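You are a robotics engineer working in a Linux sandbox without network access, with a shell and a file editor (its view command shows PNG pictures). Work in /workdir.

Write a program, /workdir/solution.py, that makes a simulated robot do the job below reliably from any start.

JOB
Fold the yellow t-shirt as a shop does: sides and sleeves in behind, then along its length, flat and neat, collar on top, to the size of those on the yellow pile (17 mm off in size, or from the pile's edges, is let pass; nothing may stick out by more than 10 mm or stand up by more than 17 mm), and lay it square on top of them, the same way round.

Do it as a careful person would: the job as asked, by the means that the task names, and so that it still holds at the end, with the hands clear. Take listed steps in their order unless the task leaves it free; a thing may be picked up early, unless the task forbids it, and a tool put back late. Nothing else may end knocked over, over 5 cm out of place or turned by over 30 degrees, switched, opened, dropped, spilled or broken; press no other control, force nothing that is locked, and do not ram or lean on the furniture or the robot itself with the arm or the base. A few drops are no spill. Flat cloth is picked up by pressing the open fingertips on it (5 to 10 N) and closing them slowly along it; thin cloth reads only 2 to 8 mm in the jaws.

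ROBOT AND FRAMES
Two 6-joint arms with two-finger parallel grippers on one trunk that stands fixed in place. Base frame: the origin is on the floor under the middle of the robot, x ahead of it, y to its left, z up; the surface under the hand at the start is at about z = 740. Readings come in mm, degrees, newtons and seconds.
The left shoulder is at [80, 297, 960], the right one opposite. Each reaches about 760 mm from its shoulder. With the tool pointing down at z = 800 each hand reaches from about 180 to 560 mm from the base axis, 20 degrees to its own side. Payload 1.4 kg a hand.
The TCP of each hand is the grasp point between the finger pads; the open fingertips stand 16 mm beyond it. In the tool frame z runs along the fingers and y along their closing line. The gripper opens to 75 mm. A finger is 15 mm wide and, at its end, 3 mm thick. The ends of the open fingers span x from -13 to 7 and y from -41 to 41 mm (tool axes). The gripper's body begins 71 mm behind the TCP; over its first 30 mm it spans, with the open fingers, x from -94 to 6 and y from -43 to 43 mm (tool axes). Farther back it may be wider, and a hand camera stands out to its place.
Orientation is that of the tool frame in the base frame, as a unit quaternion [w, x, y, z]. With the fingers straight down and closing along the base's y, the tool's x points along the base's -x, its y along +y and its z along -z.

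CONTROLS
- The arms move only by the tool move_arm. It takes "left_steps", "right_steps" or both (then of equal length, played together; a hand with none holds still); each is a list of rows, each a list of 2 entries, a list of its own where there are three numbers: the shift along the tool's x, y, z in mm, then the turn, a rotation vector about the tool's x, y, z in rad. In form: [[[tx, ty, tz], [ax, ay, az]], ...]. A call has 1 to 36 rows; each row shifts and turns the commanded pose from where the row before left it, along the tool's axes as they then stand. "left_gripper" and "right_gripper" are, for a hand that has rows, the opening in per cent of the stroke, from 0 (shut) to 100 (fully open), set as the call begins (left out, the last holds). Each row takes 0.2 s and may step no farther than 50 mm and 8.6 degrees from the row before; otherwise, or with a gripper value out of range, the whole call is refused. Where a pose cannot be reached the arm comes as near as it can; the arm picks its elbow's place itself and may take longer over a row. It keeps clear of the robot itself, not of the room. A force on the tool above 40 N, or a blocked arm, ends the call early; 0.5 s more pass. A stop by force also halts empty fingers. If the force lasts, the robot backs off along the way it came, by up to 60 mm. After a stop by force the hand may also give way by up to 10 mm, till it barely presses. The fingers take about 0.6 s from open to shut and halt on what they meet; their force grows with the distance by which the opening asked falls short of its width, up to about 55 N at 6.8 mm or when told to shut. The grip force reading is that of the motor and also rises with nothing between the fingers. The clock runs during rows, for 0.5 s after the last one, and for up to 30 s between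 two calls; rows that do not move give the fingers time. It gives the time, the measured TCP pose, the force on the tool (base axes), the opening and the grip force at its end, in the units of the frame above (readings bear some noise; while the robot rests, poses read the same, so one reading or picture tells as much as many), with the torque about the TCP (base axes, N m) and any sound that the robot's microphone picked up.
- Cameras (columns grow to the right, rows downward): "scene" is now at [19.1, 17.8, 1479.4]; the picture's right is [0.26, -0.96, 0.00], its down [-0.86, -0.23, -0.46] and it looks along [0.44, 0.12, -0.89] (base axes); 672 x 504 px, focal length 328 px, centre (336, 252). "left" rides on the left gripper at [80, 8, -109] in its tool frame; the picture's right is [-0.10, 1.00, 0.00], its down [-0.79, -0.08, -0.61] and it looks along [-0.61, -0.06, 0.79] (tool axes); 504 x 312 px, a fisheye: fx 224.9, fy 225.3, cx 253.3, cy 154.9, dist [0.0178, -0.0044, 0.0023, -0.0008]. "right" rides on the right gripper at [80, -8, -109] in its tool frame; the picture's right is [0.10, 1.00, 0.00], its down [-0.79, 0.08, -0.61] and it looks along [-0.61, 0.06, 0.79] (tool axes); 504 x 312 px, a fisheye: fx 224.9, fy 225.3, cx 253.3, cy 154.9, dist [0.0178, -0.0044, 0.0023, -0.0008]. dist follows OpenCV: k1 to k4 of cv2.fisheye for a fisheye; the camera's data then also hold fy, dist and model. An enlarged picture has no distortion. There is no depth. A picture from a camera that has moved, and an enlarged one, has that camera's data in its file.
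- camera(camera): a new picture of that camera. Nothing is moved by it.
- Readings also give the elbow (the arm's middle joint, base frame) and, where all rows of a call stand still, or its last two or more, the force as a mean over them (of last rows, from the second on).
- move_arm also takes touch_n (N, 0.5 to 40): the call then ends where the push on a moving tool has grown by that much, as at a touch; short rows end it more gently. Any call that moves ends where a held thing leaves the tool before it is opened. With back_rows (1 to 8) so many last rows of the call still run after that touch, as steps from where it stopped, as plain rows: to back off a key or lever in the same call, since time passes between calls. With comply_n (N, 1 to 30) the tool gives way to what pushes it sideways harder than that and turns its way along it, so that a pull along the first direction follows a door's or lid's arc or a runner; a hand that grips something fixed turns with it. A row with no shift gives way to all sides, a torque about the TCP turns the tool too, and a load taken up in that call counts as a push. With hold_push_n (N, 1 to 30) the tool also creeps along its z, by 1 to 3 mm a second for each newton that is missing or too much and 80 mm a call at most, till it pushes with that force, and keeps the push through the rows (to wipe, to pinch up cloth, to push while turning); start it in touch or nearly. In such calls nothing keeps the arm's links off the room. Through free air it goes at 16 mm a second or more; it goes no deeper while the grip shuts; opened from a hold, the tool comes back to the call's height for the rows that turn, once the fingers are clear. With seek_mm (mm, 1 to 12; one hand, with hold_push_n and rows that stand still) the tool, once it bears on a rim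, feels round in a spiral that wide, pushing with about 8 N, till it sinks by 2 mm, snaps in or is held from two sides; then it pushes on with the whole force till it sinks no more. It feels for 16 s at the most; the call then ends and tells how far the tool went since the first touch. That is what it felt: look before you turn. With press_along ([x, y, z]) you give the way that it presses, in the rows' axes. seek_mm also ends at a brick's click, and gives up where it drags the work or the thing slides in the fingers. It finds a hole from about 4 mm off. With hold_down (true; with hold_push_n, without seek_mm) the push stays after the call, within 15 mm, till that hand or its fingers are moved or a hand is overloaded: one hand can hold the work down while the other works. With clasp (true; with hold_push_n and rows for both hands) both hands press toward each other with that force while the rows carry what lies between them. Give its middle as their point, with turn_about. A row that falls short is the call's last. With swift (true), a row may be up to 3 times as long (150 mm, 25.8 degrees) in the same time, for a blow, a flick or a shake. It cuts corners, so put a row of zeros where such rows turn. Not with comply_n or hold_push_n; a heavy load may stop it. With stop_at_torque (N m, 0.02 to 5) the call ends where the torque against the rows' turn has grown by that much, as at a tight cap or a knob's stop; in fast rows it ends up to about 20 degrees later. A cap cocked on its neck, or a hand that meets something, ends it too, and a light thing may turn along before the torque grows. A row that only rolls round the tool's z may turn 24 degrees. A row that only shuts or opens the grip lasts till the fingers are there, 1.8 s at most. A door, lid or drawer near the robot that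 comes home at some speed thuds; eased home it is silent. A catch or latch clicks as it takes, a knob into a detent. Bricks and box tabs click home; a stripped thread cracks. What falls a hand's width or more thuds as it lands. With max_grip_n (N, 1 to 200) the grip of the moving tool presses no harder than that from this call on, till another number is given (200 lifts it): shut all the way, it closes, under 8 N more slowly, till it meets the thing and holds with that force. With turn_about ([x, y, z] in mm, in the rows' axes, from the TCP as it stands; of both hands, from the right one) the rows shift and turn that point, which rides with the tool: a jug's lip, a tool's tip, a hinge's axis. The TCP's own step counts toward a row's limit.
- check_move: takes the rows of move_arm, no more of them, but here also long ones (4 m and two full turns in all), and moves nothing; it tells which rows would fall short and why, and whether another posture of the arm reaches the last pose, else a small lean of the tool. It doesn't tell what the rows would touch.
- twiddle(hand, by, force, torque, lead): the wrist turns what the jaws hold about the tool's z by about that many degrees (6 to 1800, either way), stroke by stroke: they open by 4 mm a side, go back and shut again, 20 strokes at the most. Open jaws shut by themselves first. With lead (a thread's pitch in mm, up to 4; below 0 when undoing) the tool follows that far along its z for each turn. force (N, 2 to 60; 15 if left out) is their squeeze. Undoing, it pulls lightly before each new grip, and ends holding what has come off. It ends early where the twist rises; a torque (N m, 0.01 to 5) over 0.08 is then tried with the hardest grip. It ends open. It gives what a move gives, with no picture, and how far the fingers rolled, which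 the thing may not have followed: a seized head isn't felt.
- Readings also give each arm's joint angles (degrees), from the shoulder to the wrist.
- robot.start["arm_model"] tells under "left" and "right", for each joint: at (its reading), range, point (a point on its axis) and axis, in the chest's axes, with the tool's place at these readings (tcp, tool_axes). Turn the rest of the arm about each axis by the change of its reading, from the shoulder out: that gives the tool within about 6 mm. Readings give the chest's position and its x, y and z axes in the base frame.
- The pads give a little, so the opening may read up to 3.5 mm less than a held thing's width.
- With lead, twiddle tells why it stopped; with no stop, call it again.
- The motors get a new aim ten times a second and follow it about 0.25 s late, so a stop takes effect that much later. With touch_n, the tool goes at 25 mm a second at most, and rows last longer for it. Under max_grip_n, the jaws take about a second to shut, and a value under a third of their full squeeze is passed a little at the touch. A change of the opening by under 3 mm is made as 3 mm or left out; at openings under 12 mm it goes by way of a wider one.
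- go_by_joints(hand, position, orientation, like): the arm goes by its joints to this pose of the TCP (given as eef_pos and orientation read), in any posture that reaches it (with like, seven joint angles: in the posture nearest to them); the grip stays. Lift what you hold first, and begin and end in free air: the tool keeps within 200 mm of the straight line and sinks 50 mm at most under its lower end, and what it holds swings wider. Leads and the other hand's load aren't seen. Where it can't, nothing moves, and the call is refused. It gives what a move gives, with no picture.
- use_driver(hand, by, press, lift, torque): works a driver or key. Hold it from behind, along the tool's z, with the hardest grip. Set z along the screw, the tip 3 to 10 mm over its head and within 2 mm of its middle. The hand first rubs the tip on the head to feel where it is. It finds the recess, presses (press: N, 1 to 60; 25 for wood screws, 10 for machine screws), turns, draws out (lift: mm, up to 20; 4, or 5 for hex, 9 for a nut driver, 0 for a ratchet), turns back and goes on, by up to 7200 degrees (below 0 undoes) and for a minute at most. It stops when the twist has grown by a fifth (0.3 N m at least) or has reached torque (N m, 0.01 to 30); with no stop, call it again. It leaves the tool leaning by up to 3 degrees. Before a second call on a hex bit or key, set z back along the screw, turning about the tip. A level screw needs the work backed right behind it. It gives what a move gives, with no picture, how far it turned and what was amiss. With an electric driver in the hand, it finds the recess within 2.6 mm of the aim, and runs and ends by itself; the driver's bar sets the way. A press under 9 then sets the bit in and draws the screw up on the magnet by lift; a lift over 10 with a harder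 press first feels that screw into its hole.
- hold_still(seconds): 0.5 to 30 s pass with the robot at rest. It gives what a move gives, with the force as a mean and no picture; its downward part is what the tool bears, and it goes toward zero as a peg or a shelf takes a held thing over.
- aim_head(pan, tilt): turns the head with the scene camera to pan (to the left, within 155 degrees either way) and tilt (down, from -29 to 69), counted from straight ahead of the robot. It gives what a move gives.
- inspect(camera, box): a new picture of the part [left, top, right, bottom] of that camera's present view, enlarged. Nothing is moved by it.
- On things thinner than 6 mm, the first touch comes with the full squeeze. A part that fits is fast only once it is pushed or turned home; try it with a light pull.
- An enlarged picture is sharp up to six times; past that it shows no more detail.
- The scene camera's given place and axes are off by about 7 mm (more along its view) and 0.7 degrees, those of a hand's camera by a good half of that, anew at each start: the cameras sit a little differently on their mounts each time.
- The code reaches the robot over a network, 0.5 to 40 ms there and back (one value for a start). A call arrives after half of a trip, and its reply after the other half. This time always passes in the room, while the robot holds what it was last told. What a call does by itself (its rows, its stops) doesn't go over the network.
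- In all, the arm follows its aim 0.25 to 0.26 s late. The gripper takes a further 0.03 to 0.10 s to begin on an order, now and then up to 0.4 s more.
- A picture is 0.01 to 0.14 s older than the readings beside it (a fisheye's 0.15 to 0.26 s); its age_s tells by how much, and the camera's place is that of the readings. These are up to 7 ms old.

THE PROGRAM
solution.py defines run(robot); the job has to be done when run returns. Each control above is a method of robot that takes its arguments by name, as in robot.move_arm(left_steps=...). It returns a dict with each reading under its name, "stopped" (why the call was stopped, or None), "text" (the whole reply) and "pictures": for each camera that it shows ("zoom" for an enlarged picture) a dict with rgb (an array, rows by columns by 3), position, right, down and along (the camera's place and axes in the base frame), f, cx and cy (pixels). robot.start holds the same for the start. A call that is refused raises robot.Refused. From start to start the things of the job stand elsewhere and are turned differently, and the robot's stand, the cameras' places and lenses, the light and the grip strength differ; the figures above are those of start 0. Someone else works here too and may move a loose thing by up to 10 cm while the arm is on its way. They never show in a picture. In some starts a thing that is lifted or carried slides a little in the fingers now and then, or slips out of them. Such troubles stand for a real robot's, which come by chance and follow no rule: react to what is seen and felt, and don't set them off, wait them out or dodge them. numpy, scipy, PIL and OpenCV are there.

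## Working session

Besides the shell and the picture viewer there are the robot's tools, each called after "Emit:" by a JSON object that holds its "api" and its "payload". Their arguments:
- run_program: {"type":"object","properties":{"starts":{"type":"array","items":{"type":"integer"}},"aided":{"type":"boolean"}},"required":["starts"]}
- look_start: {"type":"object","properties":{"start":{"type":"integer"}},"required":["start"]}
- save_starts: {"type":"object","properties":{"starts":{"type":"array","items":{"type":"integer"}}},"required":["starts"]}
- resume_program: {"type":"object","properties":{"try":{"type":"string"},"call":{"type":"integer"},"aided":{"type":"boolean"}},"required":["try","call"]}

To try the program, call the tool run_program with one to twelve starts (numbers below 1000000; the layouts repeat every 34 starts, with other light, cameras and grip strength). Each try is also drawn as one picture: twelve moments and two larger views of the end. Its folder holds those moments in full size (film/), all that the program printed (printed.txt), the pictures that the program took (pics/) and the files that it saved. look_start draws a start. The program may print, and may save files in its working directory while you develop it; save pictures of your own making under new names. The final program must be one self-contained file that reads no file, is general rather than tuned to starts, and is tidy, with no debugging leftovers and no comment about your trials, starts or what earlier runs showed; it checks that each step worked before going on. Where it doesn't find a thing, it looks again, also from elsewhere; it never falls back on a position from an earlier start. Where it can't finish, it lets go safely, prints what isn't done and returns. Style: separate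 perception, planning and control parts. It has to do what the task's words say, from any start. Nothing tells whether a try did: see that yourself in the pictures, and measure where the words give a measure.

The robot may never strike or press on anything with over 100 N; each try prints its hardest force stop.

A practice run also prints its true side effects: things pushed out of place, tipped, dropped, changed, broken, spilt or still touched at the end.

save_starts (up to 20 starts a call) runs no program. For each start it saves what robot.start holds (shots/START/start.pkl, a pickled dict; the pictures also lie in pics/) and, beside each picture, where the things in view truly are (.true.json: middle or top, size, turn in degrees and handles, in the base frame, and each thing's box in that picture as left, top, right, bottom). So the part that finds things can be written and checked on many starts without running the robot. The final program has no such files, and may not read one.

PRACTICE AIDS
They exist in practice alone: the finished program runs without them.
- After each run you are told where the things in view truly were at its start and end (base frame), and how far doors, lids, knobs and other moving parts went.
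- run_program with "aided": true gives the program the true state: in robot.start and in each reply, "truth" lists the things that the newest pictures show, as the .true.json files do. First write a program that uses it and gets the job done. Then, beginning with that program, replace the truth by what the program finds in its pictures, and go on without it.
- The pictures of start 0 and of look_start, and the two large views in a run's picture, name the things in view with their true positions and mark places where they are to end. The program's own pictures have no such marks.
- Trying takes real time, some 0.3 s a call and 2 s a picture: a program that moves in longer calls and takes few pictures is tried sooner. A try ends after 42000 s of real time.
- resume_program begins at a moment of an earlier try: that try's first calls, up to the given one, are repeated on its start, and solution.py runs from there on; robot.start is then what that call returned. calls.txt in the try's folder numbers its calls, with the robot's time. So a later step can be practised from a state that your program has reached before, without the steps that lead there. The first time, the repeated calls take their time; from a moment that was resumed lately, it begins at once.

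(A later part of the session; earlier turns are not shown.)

```bash
cd /workdir/dev; cat job2.py job5.py job6.py
```

```text
PARK = {"left": Goal(np.array([150.0, 540, 1000]), 70, 10, slack=1), "right": Goal(np.array([90.0, -540, 1000]), -82, 10, slack=1)}
def above(xy, z=0.0): return np.r_[xy, TABLE_Z + z]
def wrap(degrees): return (degrees + 180) % 360 - 180
def between(a, b, shift, turn, length=432):
    mid = a.at(length / 2, 0) + shift * (b.at(length / 2, 0) - a.at(length / 2, 0))
    return centred(mid, a.angle + turn * (b.angle - a.angle), length)
def half_outline(hem, shoulder):
    """face down, with the flap on the +v side folded in"""
    return np.vstack([[(0, hem), (418, shoulder)], OUTLINE[OUTLINE[:, 1] < 80][:-1], [(0, -164.5)]])

PILE_HALF = np.array([108.0, 91.0])
PILE_RADIUS = 80.0

@dataclass
class Push:
    """A steady push on an edge of the pile (0 to 3), off its middle by the offset. The fields may be arrays."""
    edge: int
    length: float
    offset: float

    def slide(self, middle, angle, share=1.0):
        """The pile's middle (as a complex number) and angle after this share of the push; it slides along an arc."""
        done = self.length * share
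        turn = -self.offset / PILE_RADIUS ** 2 * done
        return (middle + np.exp(1j * (np.radians(angle + 90 * self.edge) + turn / 2)) * done * np.sinc(turn / 2 / np.pi),
                angle + np.degrees(turn))

    def contact(self, middle, angle, share, back=0.0):
        """Where the fingertips then are, and the way that they push (complex numbers)."""
        middle, angle = self.slide(middle, angle, share)
        way = np.exp(1j * np.radians(angle + 90 * self.edge))
        return middle + way * (1j * self.offset - PILE_HALF[self.edge % 2] - 9 - back), way

    def roomy(self, middle, angle, base, nearer):
        """Whether a hand that doesn't lean over the pile has the reach and the room for it, roughly."""
        fine = np.abs(self.offset) < PILE_HALF[1 - self.edge % 2] - 36
        for share, back in ((0.0, PUSH_START), (1.0, 0)):
            tip, way = self.contact(middle, angle, share, back)
            reach, bent = np.abs(tip - base), way / (tip - base) * np.abs(tip - base)
            fine = fine & (reach < 485 + 100 * np.maximum(bent.real, 0) + 80 * np.abs(bent.imag)) & (reach > 190)
            for corner in (tip - way * (130 + 55j), tip - way * (130 - 55j)):
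                fine = fine & ((corner.real > PLATE[1, 0] + 10) | (np.abs(corner.imag) > PLATE[1, 1] + 10))
        end = self.slide(middle, angle)[0]
        return fine & (np.real(end) > np.minimum(np.real(middle), 340) - nearer) & (np.imag(end) < -235)

    def goal(self, frame, stance, share, back=0.0, z=9.0):
        """The hand's goal; its stance is forehand (1) or backhand (-1), and a tilt."""
        middle = complex(*frame.at(PILE_HALF[0], 0))
        tip, _ = self.contact(middle, frame.angle, share, back)
        heading = wrap(frame.angle + 90 * (self.edge + 1 - stance[0])) + self.slide(middle, frame.angle, share)[1] - frame.angle
        return Goal(above((tip.real, tip.imag), z), heading, 26 * stance[0], stance[1], slack=0.05)

    def stance(self, chain, frame):
        """The best stance in which the hand doesn't lean over the pile, or None."""
        rated = []
        for side in (1, -1):
            start = self.goal(frame, (side, 0), 0)
            outward = np.sign((start.tip - chain.points[0])[:2] @ direction(start.heading + 90))
            for tilt in (0, 11, 22):
                q, least = None, 90.0
                for share, back in ((0, PUSH_START), (0.5, 0), (1, 0)):
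                    goal = self.goal(frame, (side, outward * tilt), share, back)
                    q, _ = chain.solve(goal, q)
                    got = chain.goal(q, goal.heading)
                    fits = np.linalg.norm(got.tip - goal.tip) < 2 and abs(got.tilt - goal.tilt) < 5 and abs(got.heading - goal.heading) < 7
                    least = min(least, got.lean * side if fits else -90)
                rated.append((min(least, 18) - 0.7 * tilt, least, (side, outward * tilt)))
                if least > 10: break
        return max((r for r in rated if r[1] > -4), default=[None])[-1]

PUSH_START = 22.0
def plan_push(chain, frame, miss, nearer=10):
    """The first of the one or two pushes that best bring the miss down, with its stance; None if none is worth it."""
    options = Push(*(a.ravel() for a in np.meshgrid(np.arange(4), np.r_[20:100:11, 112:330:16], np.linspace(-70, 70, 15))))
    effort = 8 + 0.05 * options.length + 6 * (options.edge % 2 == 0)
    base, middle = complex(*chain.points[0, :2]), complex(*frame.at(PILE_HALF[0], 0))
    first = np.nonzero(options.roomy(middle, frame.angle, base, nearer))[0]
    halfway = [a[first, None] for a in options.slide(middle, frame.angle)]
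    then = np.where(options.roomy(*halfway, base, nearer), effort + miss(*options.slide(*halfway)), np.inf).min(1)
    cost = effort[first] + np.minimum(miss(*halfway)[:, 0], then + 12)
    for i in np.argsort(cost)[:40]:
        if cost[i] > miss(middle, frame.angle) - 8:
            break
        push = Push(*(a[first[i]] for a in astuple(options)))
        stance = push.stance(chain, frame)
        if stance:
            return push, stance
    return None

def tow_legs(S, got, held, length, Q, top=320, hem_u=185):
    lean = {"left": 35, "right": 0}
    middle = np.mean([got[h][0] for h in got])
    def pair(xy, angle, z, slack=0.5):
        F = Frame(xy, angle)
        return {h: Goal(above(F.at(got[h][0] - middle, got[h][1] + 3 * np.sign(got[h][1])), z), angle + 90, lean[h], slack=slack) for h in HANDS}
    up, back = PILE_Z - TABLE_Z, Q.angle - 180
    tow = hem_u - (held - top) - 30
    entry = Q.at(265, 45)
    start = S.at(middle, 0)
    rest = held - hem_u
    end = 224 - (length - held) - 4
    return [[pair(start - S.u * 8, S.angle, 50), pair(start + 0.25 * (entry - start) - S.u * 40, S.angle, 200),
             pair(entry, S.angle + 0.7 * (back - S.angle), up + top), pair(Q.at(210, 0), back, up + top)],
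            [pair(Q.at(tow, 0), back, up + top)], [pair(Q.at(-8, 0), back, up + rest)],
            [pair(Q.at(end * np.sin(a) - 8 * np.cos(a), 0), back, up + 30 + (rest - 30) * np.cos(a) * (1 - 0.1 * np.sin(2 * a))) for a in np.radians([20, 40, 60, 78, 90])]]

class Job:
    def __init__(self, robot):
        self.robot, self.m = robot, Motion(robot)
        robot.aim_head(pan=-10, tilt=60)
        self.scene = None
    def zoom(self, poly, z=750):
        px = self.scene.project(np.c_[poly, np.full(len(poly), z)])
        mid, half = (px.max(0) + px.min(0)) / 2, ((px.max(0) - px.min(0)) / 2 / (4, 3)).max() * np.array([4, 3])
        half = np.minimum(half, (336, 252)); mid = np.clip(mid, half, (672, 504) - half)
        r = self.robot.inspect(camera="scene", box=[int(x) for x in np.r_[mid - half, mid + half]])
        for t in r.get("truth", []):
            if "own_corners" in t: note(f"  TRUTH top {t['top_z']} own {t['own_corners']} neck {t.get('neck')} corners {t['corners']}".replace(".0", ""))
            elif "folded" in t["name"]: note(f"  SLAB {t['centre']} {t['yaw'] + 90} tilt {t['tilt']}".replace(".0", ""))
        return Camera(r["pictures"]["zoom"])
    def look(self, poly=None, z=CLOTH_Z):
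        self.m.travel(PARK)
        if poly is None:
            self.scene = Camera(self.robot.camera(camera="scene")["pictures"]["scene"])
        self.view = View([self.scene] if poly is None else [self.zoom(poly)], z)
        return self.view
    def calibrate(self, hands, field, z=CLOTH_Z):
        for h in hands:
            cam = Camera(self.robot.camera(camera=h)["pictures"][h]); a = self.m.arms[h]
            a.learn_fingers(cam); a.learn_place(cam, self.view.grid, field, z)
    def cost(self, hand, goals):
        q, total = None, 0.0
        for goal in goals:
            q, miss = self.m.chains[hand].solve(goal, q); total += miss
        return total
    def best(self, hand, ways):
        costs = [self.cost(hand, way) for way in ways]; note(f"  costs {hand} {np.round(costs).astype(int)}")
        return ways[int(np.argmin(costs))]
    def press(self, goals, harder=0):
        m = self.m
        out = {h: (g.tip - m.chains[h].points[0]) * (1, 1, 0) for h, g in goals.items()}
        reach = {h: np.linalg.norm(o) for h, o in out.items()}
        down = {h: -UP - out[h] / reach[h] * 0.004 * max(reach[h] - 470, 0) for h in goals}
        depth = {h: np.interp(reach[h], (200, 350, 560), (8, 13, 17)) + harder for h in goals}
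        m.glide([goals, {h: g.but(down[h] * depth[h]) for h, g in goals.items()}], step=12)
        for _ in range(2):
            more = {h: depth[h] - (m.arms[h].tip[2] - m.arms[h].goal.tip[2]) for h in goals}
            more = {h: m.arms[h].goal.but(down[h] * d) for h, d in more.items() if d > 4}
            if more: note("  deeper " + str(list(more))); m.glide([more], step=12)
        state(m, "press", goals)
    def pinch(self, goals, field, opening=40, z=CLOTH_Z):
        m = self.m
        m.travel({h: g.but(UP * 70) for h, g in goals.items()}, opening)
        if field is not None: self.calibrate(goals, field, z)
        m.glide([{h: g.but(UP * 28) for h, g in goals.items()}], step=15)
        todo = dict(goals)
        for attempt in range(3):
            self.press(todo, 2 * attempt)
            m.grip(todo, 0, max_grip_n=40)
            note("  landed " + str({h: ((m.arms[h].tip - goals[h].tip).round(1), m.arms[h].opening) for h in todo}))
            todo = {h: g for h, g in todo.items() if m.arms[h].opening < 0.8}
            if not todo: return True
            note("  MISSED " + str(list(todo)))
            m.glide([{h: g.but(UP * 22) for h, g in todo.items()}], step=15)
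            m.grip(todo, opening + 10 * attempt + 10)
        return False
    def release(self, ways, opening=40, sweep=None):
        m = self.m
        state(m, "laid", ways)
        m.grip(ways, opening)
        route = [{h: m.arms[h].goal.but(sweep[h] * s + UP * sweep[h][2] * (1 - s)) for h in ways} for s in (0.15, 1)] if sweep else [{h: m.arms[h].goal for h in ways}]
        m.glide(route[:2 * bool(sweep)] + [{h: route[-1][h].but(w, slack=0.5) for h, w in ways.items()}], step=20)
    def turn(self, shape, F1, field):
        m = self.m; F0 = shape.frame
        frames = [between(F0, F1, min(1, 1.8 * s), s) for s in np.linspace(0, 1, 7)]
        def way(heading, uv, lean):
            return [Goal(above(F.at(*uv), 10 if i else 2), heading + F.angle - F0.angle, lean, slack=0.6 if i else 0) for i, F in enumerate(frames)]
        chosen = {}
        for h, holds, lean in (("left", [(30, 135)], 5), ("right", [(362, -165), (325, -205), (280, -185), (230, -135)], 20)):
            for hold in holds:
                uv = F0.local(shape.at(*hold))
                chosen[h] = self.best(h, [way(x, uv, lean)[::3] for x in range(-60, 141, 20)])
                if self.cost(h, chosen[h]) < 25: break
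            note(f"  hold {h} {hold} heading {chosen[h][0].heading}")
        self.pinch({h: w[0] for h, w in chosen.items()}, field)
        ways = {h: way(w[0].heading, F0.local(m.arms[h].tip[:2]), w[0].lean) for h, w in chosen.items()}
        m.glide([{h: w[0].but(UP * 10) for h, w in ways.items()}] + [{h: w[i] for h, w in ways.items()} for i in range(1, len(frames))], step=25)
        self.release({h: UP * 55 for h in ways})
    def flip(self, shape, G, hem, shoulder, field, taut=10, top=340):
        m = self.m; F = shape.frame
        spots = {"left": (26, -hem), "right": (394, -shoulder)}
        g = {h: Goal(above(shape.at(*spots[h]), 2), F.angle + 180, 12) for h in HANDS}
        self.pinch(g, field)
        span = np.linalg.norm((m.arms["left"].tip - m.arms["right"].tip)[:2]) + taut
        end = {"left": np.array([26, hem * 0.96]), "right": np.array([26 + span, shoulder * 0.97])}
        def line(back, z, slack=1.0):
            return {h: Goal(above(G.at(end[h][0], end[h][1] - back), z), G.angle + 180, 12, slack=slack) for h in HANDS}
        first = {h: g[h].but(np.r_[F.v * 20, 60], slack=.5) for h in HANDS}
        m.glide([first, line(335, top)], step=35)
        state(m, "top"); self.zoom(rect(G, -60, 500, 330), 900)
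        m.glide([line(250, 235), line(45, 38), line(0, 14, .5)], step=25)
        self.release({h: np.r_[G.v * 12, 55] for h in g})
    def fold_over(self, shape, edge, field, margin=20, sweep_z=12, opening=36):
        """fold the near flap over so that its edge comes to v = edge(u)"""
        m = self.m; F = shape.frame
        inside = {"left": 30, "right": margin}
        rim = {"left": (16, -164.5), "right": (329, -255)}
        g = {h: Goal(above(shape.at(*rim[h]) + F.v * (inside[h] - opening / 2), 2), F.angle + 180, 8) for h in HANDS}
        self.pinch(g, field, opening)
        got = {h: F.local(m.arms[h].tip[:2]) for h in g}; note(f"  got {got}")
        def arc(a, z=None):
            goals = {}
            for h in HANDS:
                u = got[h][0]; r = edge(u) - got[h][1]
                v = edge(u) - r * np.cos(a) - {"left": 14, "right": 16}[h] * a / np.pi
                goals[h] = replace(g[h], tip=above(F.at(u, v), z if z is not None else 8 + 0.8 * r * np.sin(a) + 22 * a / np.pi), slack=.4)
            return goals
        m.glide([arc(a) for a in np.radians([25, 55, 90, 125, 155, 175])] + [arc(np.pi, 18)], step=22)
        self.release({h: np.r_[F.v * 12, 50] for h in g}, 24, {"left": np.r_[F.v * 30, -5], "right": np.r_[F.v * 50, sweep_z - 18]})
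    def push(self, Q, push, stance):
        m = self.m; arm = m.arms["right"]
        middle, angle = push.slide(complex(*Q.at(108, 0)), Q.angle)
        note(f"  push {push.edge} {push.length:.0f} {push.offset:.0f} stance {stance[0]} {stance[1]:.0f} from {Q.at(108, 0)} {Q.angle:.1f} to {middle:.0f} {angle:.1f}")
        opening = np.interp(abs(stance[1]), (0, 11, 22), (60, 44, 28)); opening = min(opening, 2 * (PILE_HALF[1 - push.edge % 2] - 14 - abs(push.offset)))
        rise = (opening / 2 + 3) * abs(np.sin(np.radians(stance[1])))
        start = push.goal(Q, stance, 0, PUSH_START, rise)
        m.travel({"right": start.but(UP * 85)}, opening)
        m.glide([{"right": start.but(UP * 28)}], step=20)
        self.press({"right": start}, -3, learn=False)
        if arm.tip[2] > start.tip[2] + 18:
            note("  BLOCKED"); m.glide([{"right": start.but(UP * 90)}]); return Q
        arm.learn_touch(start.tip[2])
        m.glide([{"right": start.but(UP * 6)}] + [{"right": push.goal(Q, stance, s, 0, rise + 7)} for s in np.linspace(0, 1, int(push.length / 20) + 2)], step=16)
        state(m, "pushed", ["right"])
        m.glide([{"right": push.goal(Q, stance, 1, 22, 16)}, {"right": push.goal(Q, stance, 1, 40, 95).but(slack=0.5)}], step=25)
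        return centred((middle.real, middle.imag), angle, 216)
    def tow_fold(self, S, length, corners, Q, field, inside=26, top=320, hem_u=185, sweep_z=26, opening=40):
        m = self.m
        lean = {"left": 35, "right": 0}
        g = {h: Goal(above(S.at(corners[h][0] - inside + opening / 2, corners[h][1]), 2), S.angle + 90, lean[h], slack=0.05) for h in HANDS}
< truncated lines 242-288 >
....glide([{h: m.arms[h].goal.but(np.r_[F.v * 12, 50], slack=0.5) for h in HANDS}], step=20)
    def turn_strip(self, S, T, field):
        m = self.m
        frames = [between(S, T, s, s) for s in np.linspace(0, 1, 7)]
        def way(heading, uv, lean):
            return [Goal(above(F.at(*uv), 12 if i else 2), heading + F.angle - S.angle, lean, slack=0.6 if i else 0) for i, F in enumerate(frames)]
        chosen = {"left": way(wrap(S.angle + 100), (105, 0), 8), "right": way(wrap(S.angle + 180), (396, 0), 8)}
        note(f"  turn costs { {h: round(self.cost(h, w)) for h, w in chosen.items()} }")
        self.pinch({h: w[0] for h, w in chosen.items()}, field, 30, 746)
        ways = {h: way(w[0].heading, S.local(m.arms[h].tip[:2]) + (-5 * SIDE[h], 0), w[0].lean) for h, w in chosen.items()}
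        m.glide([{h: w[0].but(UP * 10) for h, w in ways.items()}] + [{h: w[i] for h, w in ways.items()} for i in range(1, len(frames))], step=25)
        self.release({h: UP * 55 for h in ways}, 44)
    def fold_length(self, S, end, corners, field, high, length=225, inside=32, opening=44):
        m = self.m
        g = {h: Goal(above(S.at(corners[h][0] - inside + opening / 2, corners[h][1]), 2), wrap(S.angle + 90 * SIDE[h]), 25, slack=0.02, floor=TABLE_Z + 36) for h in HANDS}
        self.pinch(g, field, opening, 746)
        note(f"  corners {corners} got { {h: S.local(m.arms[h].tip[:2]) for h in g} }")
        held = np.mean([corners[h][0] for h in g]) - inside
        def pair(F, u, z, spread=4, slack=0.3):
            return {h: replace(g[h], tip=above(F.at(u + corners[h][0] - inside - held, corners[h][1] - SIDE[h] * spread), z), slack=slack) for h in HANDS}
        back = held + (min(S.at(held, corners[h][1])[0] for h in g) - 215) / -S.u[0]
        m.glide([pair(S, held + 24, 30, 1), pair(S, held + 30, 150), pair(S, back, 185)], step=22)
        state(m, "towed")
        tow = back - held + 95
        guess = Frame(S.at(tow, 0), S.angle)
        view = View([self.zoom(rect(guess, -90, 260, 160))], 746)
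        keep("t", view, guess, u=(-90, 300), v=(-160, 160))
        mask = view.blob(rect(guess, 0, 90, 70))
        H = guess
        if mask is not None:
            hem = np.median(end_edge(view, mask, guess, -1, (-60, 60))[1])
            sides = [np.median(side_edge(view, mask, guess, s, (hem + 15, hem + 70))[1]) for s in (1, -1)]
            note(f"  hem at {hem} sides {sides}")
            if abs(hem) < 60: H = Frame(guess.at(hem, np.mean(sides) if abs(sides[0] - sides[1] - 176) < 25 else 0), S.angle)
        fold = end - length; r = held - fold
        last = np.sqrt(r ** 2 - (high - 25) ** 2)
        m.glide([pair(H, fold + 40, 178), pair(H, fold - 40, 165), pair(H, fold - 0.62 * r, max(125, high + 30)), pair(H, fold - 0.9 * last, max(80, high + 12)), pair(H, fold - last, high)], step=22)
        self.zoom(rect(H, -60, 300, 180))
        self.release({h: np.r_[-S.u * 10 - S.v * SIDE[h] * 12, 45] for h in g}, 68)
        return Frame(H.at(fold, 0), wrap(S.angle + 180))
    def carry(self, K, length, at, edges, Q, field, land, pitch, scoop, opening=50, inside=10):
        m = self.m
        g = {h: Goal(above(K.at(at, edges[h] - SIDE[h] * inside), 5), K.angle, 12, -10 * SIDE[h]) for h in HANDS}
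        m.travel({h: x.but(UP * 75) for h, x in g.items()}, opening)
        self.calibrate(g, field, 752)
        m.glide([{h: x.but(UP * 40) for h, x in g.items()}], step=15)
        self.press(g)
        m.glide([{h: m.arms[h].goal.but(np.r_[-K.v * SIDE[h] * scoop, 0]) for h in g}], step=scoop / 4, opening=0, rest=3)
        state(m, "shut")
        got = {h: K.local(m.arms[h].tip[:2]) for h in g}; note(f"  got {got} edges {edges} at {at}")
        span = {h: SIDE[h] * edges[h] - inside - min(scoop + 4, opening / 2 - 7) for h in g}
        def pair(F, u, z, lean=0, slack=0.6, share=1.0):
            return {h: Goal(above(F.at(u, (1 - share) * got[h][1] + share * SIDE[h] * span[h]), z), F.angle, 12 + lean, -SIDE[h] * (10 + 10 * share), slack=slack, floor=TABLE_Z + 36) for h in HANDS}
        T = centred(Q.at(108, 0), Q.angle, length); up = PILE_Z - TABLE_Z
        top = at + up + 25
        m.glide([pair(K, at - 4, 40, 0.2 * pitch, share=0.5), pair(K, 0.72 * at, 0.7 * at, 0.7 * pitch), pair(K, 0.4 * at, at + 10, pitch), pair(K, 0.4 * at, top, pitch)], step=25)
        state(m, "hung"); self.zoom(rect(K, -100, 300, 200), 850)
        m.glide([pair(T, land, top, pitch)], step=25)
        state(m, "over"); self.zoom(rect(T, -100, 300, 200), 850)
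        m.glide([pair(T, land, up + at - 5, pitch), pair(T, land + 0.45 * (at - land), up + 0.78 * at, 0.8 * pitch)], step=20)
        self.zoom(rect(T, -100, 300, 200), 820)
        m.glide([pair(T, at - 20, up + 0.42 * at, 0.4 * pitch), pair(T, at - 2, up + 32, 0), pair(T, at, up + 18, 0, 0.4)], step=20)
        self.zoom(rect(T, -100, 300, 200), 790)
        self.release({h: np.r_[T.v * SIDE[h] * 12, 55] for h in HANDS}, opening + 12)

def left_reach(limit=650):
    def miss(at, angle):
        grip = at + 70j * np.exp(1j * np.radians(angle))
        beyond = [np.abs(grip - (60 + 300j)) - limit, 265 - np.real(at), 2 * (-16 - angle), 2 * (angle - 22)]
        return 3 * np.sqrt(sum(np.maximum(b, 0) ** 2 for b in beyond))
    return miss

class Job6(Job5):
    def press(self, goals, harder=0, load=7.0, learn=True):
        m = self.m; todo = goals
        for depth in (2, 7, 12, 17):
            m.glide([{h: g.but(-UP * depth) for h, g in todo.items()}], step=12)
            todo = {h: g for h, g in todo.items() if m.arms[h].force[2] < 5 and m.arms[h].tip[2] - g.tip[2] + depth < 5}
            if not todo: break
        m.bear({h: load + harder for h in goals})
        weak = {h: load + harder for h in goals if m.arms[h].force[2] < 0.8 * load}
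        if weak: note(f"  weak {list(weak)}"); m.bear(weak)
        state(m, f"press {depth}", goals)
        for h, g in goals.items():
            arm = m.arms[h]
            if learn and abs(arm.tip[2] - g.tip[2]) < 14:
                arm.learn_touch(max(g.tip[2] + 1, TABLE_Z + (arm.opening / 2 + 3) * abs(np.sin(np.radians(g.tilt)))), 2.5)
    def pinch(self, goals, field, opening=40, z=CLOTH_Z):
        m = self.m
        m.travel({h: g.but(UP * 70) for h, g in goals.items()}, opening)
        if field is not None: self.calibrate(goals, field, z)
        m.glide([{h: g.but(UP * 26) for h, g in goals.items()}], step=15)
        todo = dict(goals)
        for attempt in range(3):
            self.press(todo, 2 * attempt)
            m.grip(todo, 0, max_grip_n=40)
            note("  landed " + str({h: ((m.arms[h].tip - goals[h].tip).round(1), m.arms[h].opening, m.arms[h].force[2]) for h in todo}))
            todo = {h: g for h, g in todo.items() if not 0.8 < m.arms[h].opening < 12}
            if not todo: return True
            note("  MISSED " + str(list(todo)))
            m.grip(todo, opening + 6 * attempt + 6)
            m.glide([{h: g.but(UP * 22) for h, g in todo.items()}], step=15)
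        return False
    def slide(self, S, T, field, load, drag):
        m = self.m
        frames = [between(S, T, s, s) for s in np.linspace(0, 1, 7)]
        spots = {"left": (130, -40), "right": (385, 40)}; heading = {"left": (5, -25), "right": (70, 45)}
        def goals(i, stretch=0.0, z={"left": 744, "right": 744}):
            return {h: Goal(np.r_[frames[i].at(spots[h][0] - SIDE[h] * stretch, spots[h][1]), z[h]], np.interp(i, (0, 6), heading[h]), 12 + 8 * (h == "left") * i / 6, slack=0.1) for h in HANDS}
        g = goals(0)
        m.travel({h: x.but(UP * 70) for h, x in g.items()}, 22)
        self.calibrate(g, field, 746)
        m.glide([{h: x.but(UP * 32) for h, x in g.items()}], step=15)
        self.press(g, load=load, learn=False)
        spots = {h: S.local(m.arms[h].tip[:2]) for h in g}; z = {h: m.arms[h].tip[2] for h in g}
        for h, x in goals(0, 0, z).items(): m.arms[h].goal = x
        for part in ((1, 2, 3), (4, 5, 6)):
            way = {h: goals(part[-1])[h].tip - goals(part[0] - 1)[h].tip for h in g}
            forces = {h: load * (drag * w / np.linalg.norm(w) - UP) for h, w in way.items()}
            m.glide([goals(i, 5, z) for i in part], step=22, forces=forces); state(m, "slid")
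        m.glide([{h: m.arms[h].chain.goal(m.arms[h].q, m.arms[h].goal.heading).but(UP * d, slack=0.3) for h in g} for d in (3, 60)], step=22)
    def fold_length(self, S, end, corners, field, high, length=225, inside=32, opening=44, tilt=7):
        m = self.m
        g = {h: Goal(above(S.at(corners[h][0] - inside + opening / 2, corners[h][1]), 3), wrap(S.angle + 90 * SIDE[h]), {"left": 32, "right": 26}[h], tilt * SIDE[h], slack=0.02, floor=TABLE_Z + 36 * (h == "right")) for h in HANDS}
        self.pinch(g, field, opening, 746)
        note(f"  corners {corners} got { {h: S.local(m.arms[h].tip[:2]) for h in g} }")
        held = np.mean([corners[h][0] for h in g]) - inside
        def pair(F, u, z, spread=4, slack=0.3, lean=0):
            return {h: replace(g[h], tip=above(F.at(u + corners[h][0] - inside - held, corners[h][1] - SIDE[h] * spread), z), slack=slack, tilt=lean * SIDE[h]) for h in HANDS}
        back = held + (min(S.at(held, corners[h][1])[0] for h in g) - 215) / -S.u[0]
        m.glide([pair(S, held + 24, 30, 1, lean=tilt), pair(S, held + 34, 150, lean=tilt), pair(S, back, 185, lean=tilt)], step=22)
        state(m, "towed")
        tow = back - held + 95
        guess = Frame(S.at(tow, 0), S.angle)
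        view = View([self.zoom(rect(guess, -90, 260, 160))], 746)
        keep("t", view, guess, u=(-90, 300), v=(-160, 160))
        mask = view.blob(rect(guess, 0, 90, 70))
        H = guess
        if mask is not None:
            hem = np.median(end_edge(view, mask, guess, -1, (-60, 60))[1])
            sides = [np.median(side_edge(view, mask, guess, s, (hem + 15, hem + 70))[1]) for s in (1, -1)]
            note(f"  hem at {hem} sides {sides}")
            if abs(hem) < 60: H = Frame(guess.at(hem, np.mean(sides) if abs(sides[0] - sides[1] - 180) < 20 else 0), S.angle)
        fold = end - length; r = held - fold
        last = np.sqrt(r ** 2 - (high - 25) ** 2)
        m.glide([pair(H, fold + 40, 178), pair(H, fold - 40, 165), pair(H, fold - 0.62 * r, max(125, high + 30)), pair(H, fold - 0.9 * last, max(80, high + 12)), pair(H, fold - last, high)], step=22)
        self.release({h: np.r_[-S.u * 10 - S.v * SIDE[h] * 12, 45] for h in g}, 68)
        return Frame(H.at(fold, 0), wrap(S.angle + 180))
    def profile(self, K, u=110):
        m = self.m
        g = Goal(above(K.at(u, 175), 40), K.angle - 90, 42, slack=0.3)
        m.travel({"left": g.but(UP * 60)}, 75); m.glide([{"left": g}])
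        self.robot.inspect(camera="left", box=[82, 20, 422, 230])
        m.glide([{"left": g.but(UP * 80)}])
    def side_pinch(self, hands, K, at, edges, field, tilt, scoop, opening=52, outside=10):
        m = self.m; half = opening / 2 * np.cos(np.radians(tilt))
        g = {h: Goal(above(K.at(at, edges[h] + SIDE[h] * (outside - half)), (opening / 2 + 3) * np.sin(np.radians(tilt))), K.angle, 14, -tilt * SIDE[h]) for h in hands}
        m.travel({h: x.but(UP * 80) for h, x in g.items()}, opening)
        self.calibrate(g, field, 752)
        m.glide([{h: x.but(UP * 42) for h, x in g.items()}], step=15)
        self.press(g, learn=False)
        for h in g: m.arms[h].goal = replace(g[h], tip=m.arms[h].tip)
        m.glide([{h: m.arms[h].goal.but(np.r_[-K.v * SIDE[h] * scoop, 0.7 * (TABLE_Z + 2 - g[h].tip[2])]) for h in g}], step=scoop / 4, opening=0, rest=3, forces={h: -UP * 7 for h in g})
        state(m, "shut", hands)
        got = {h: K.local(m.arms[h].tip[:2]) for h in g}; note(f"  got {got} edges {edges} at {at}")
        return got
    def survey(self, Q, at, tilt):
        m = self.m
        g = {h: Goal(above(Q.at(at, SIDE[h] * 68), 125), Q.angle, 14, -tilt * SIDE[h], slack=0.4) for h in HANDS}
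        m.travel(g, 40); before = {h: m.arms[h].tip for h in g}
        self.calibrate(g, self.view.grid.distance(self.view.grid.fill(Q.at(*FOLDED.T))), PILE_Z - 3)
        note(f"  survey { {h: (m.arms[h].tip - before[h]).round(1) for h in g} }")
        return {h: (m.arms[h].errors.copy(), m.arms[h].doubt.copy()) for h in g}
    def carry(self, K, length, at, edges, Q, field, tilt0, scoop, tilt):
        m = self.m
        known = self.survey(Q, at, tilt)
        got = self.side_pinch(HANDS, K, at, edges, field, tilt0, scoop)
        half = np.clip((got["left"][1] - got["right"][1]) / 2 + 3, 58, 76); mid = (got["left"][1] + got["right"][1]) / 2
        def pair(F, u, z, share=1.0, v=0.0, slack=0.3, out=0.0):
            return {h: Goal(above(F.at(u, v + SIDE[h] * (half + out)), z), F.angle, 14, -SIDE[h] * (tilt0 + (tilt - tilt0) * share), slack=slack, floor=TABLE_Z + 36) for h in HANDS}
        T = centred(Q.at(108, 0), Q.angle, length); up = 42
        top, ahead = 130 + 1.2 * (at - 105), 0.9 * (at - 105)
        m.glide([pair(K, at, 35, 0.4, mid), pair(K, at - ahead, top)], step=25)
        state(m, "hung"); self.zoom(rect(K, -60, 300, 180), 820)
        before = {h: m.arms[h].tip for h in HANDS}
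        for h in HANDS: m.arms[h]._accept(*known[h])
        note(f"  switch { {h: (m.arms[h].tip - before[h]).round(1) for h in HANDS} }")
        m.glide([pair(T, at - ahead, top)], step=25)
        state(m, "over"); self.zoom(rect(T, -60, 300, 180), 820)
        m.glide([pair(T, at - ahead, top - 25), pair(T, at - 0.3 * ahead, up + 45), pair(T, at, up + 18)], step=18)
        self.zoom(rect(T, -60, 300, 180), 790); state(m, "laid")
        m.grip(HANDS, 24)
        m.glide([pair(T, at, up + 36, out=24), pair(T, at, up + 100, out=55, slack=0.8)], step=18)
    def drag(self, K, length, at, edges, Q, field, top):
        m = self.m; h = "right"
        got = self.side_pinch([h], K, at, edges, field, 14, 14)
        T = centred(Q.at(108, 0), Q.angle, length)
        def goal(F, v, z, tilt, u=at): return {h: Goal(above(F.at(u, v), z), F.angle, 14, tilt, slack=0.4, floor=TABLE_Z + 36)}
        if top > 180: route = [goal(K, -50, 50, 20), goal(K, 0, 140, 15), goal(K, 30, top, 10), goal(T, 55, top, 10)]; then = [goal(T, 55, top - 30, 15), goal(T, 15, 165, 25)]
        else: route = [goal(K, -60, 50, 20), goal(K, -40, top, 25), goal(T, 170, top, 25), goal(T, 80, top + 10, 25)]; then = [goal(T, -15, top + 10, 30)]
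        m.glide(route, step=25); state(m, "over", [h]); self.zoom(rect(T, -60, 300, 260), 800)
        m.glide(then + [goal(T, -45, 105, 35), goal(T, -62, 60, 40)], step=20); state(m, "laid", [h]); self.zoom(rect(T, -60, 300, 200), 790)
        m.grip([h], 30)
        m.glide([goal(T, -72, 85, 40), goal(T, -110, 140, 40)], step=18)
    def pat(self, Q, u):
        m = self.m
        g = {"right": Goal(above(Q.at(u, 0), 55), Q.angle, 12, slack=0.1)}
        m.travel({"right": g["right"].but(UP * 70)}, 70); m.glide([{"right": g["right"].but(UP * 30)}])
        self.press(g, load=9, learn=False); m.glide([{"right": g["right"].but(UP * 80)}])
```

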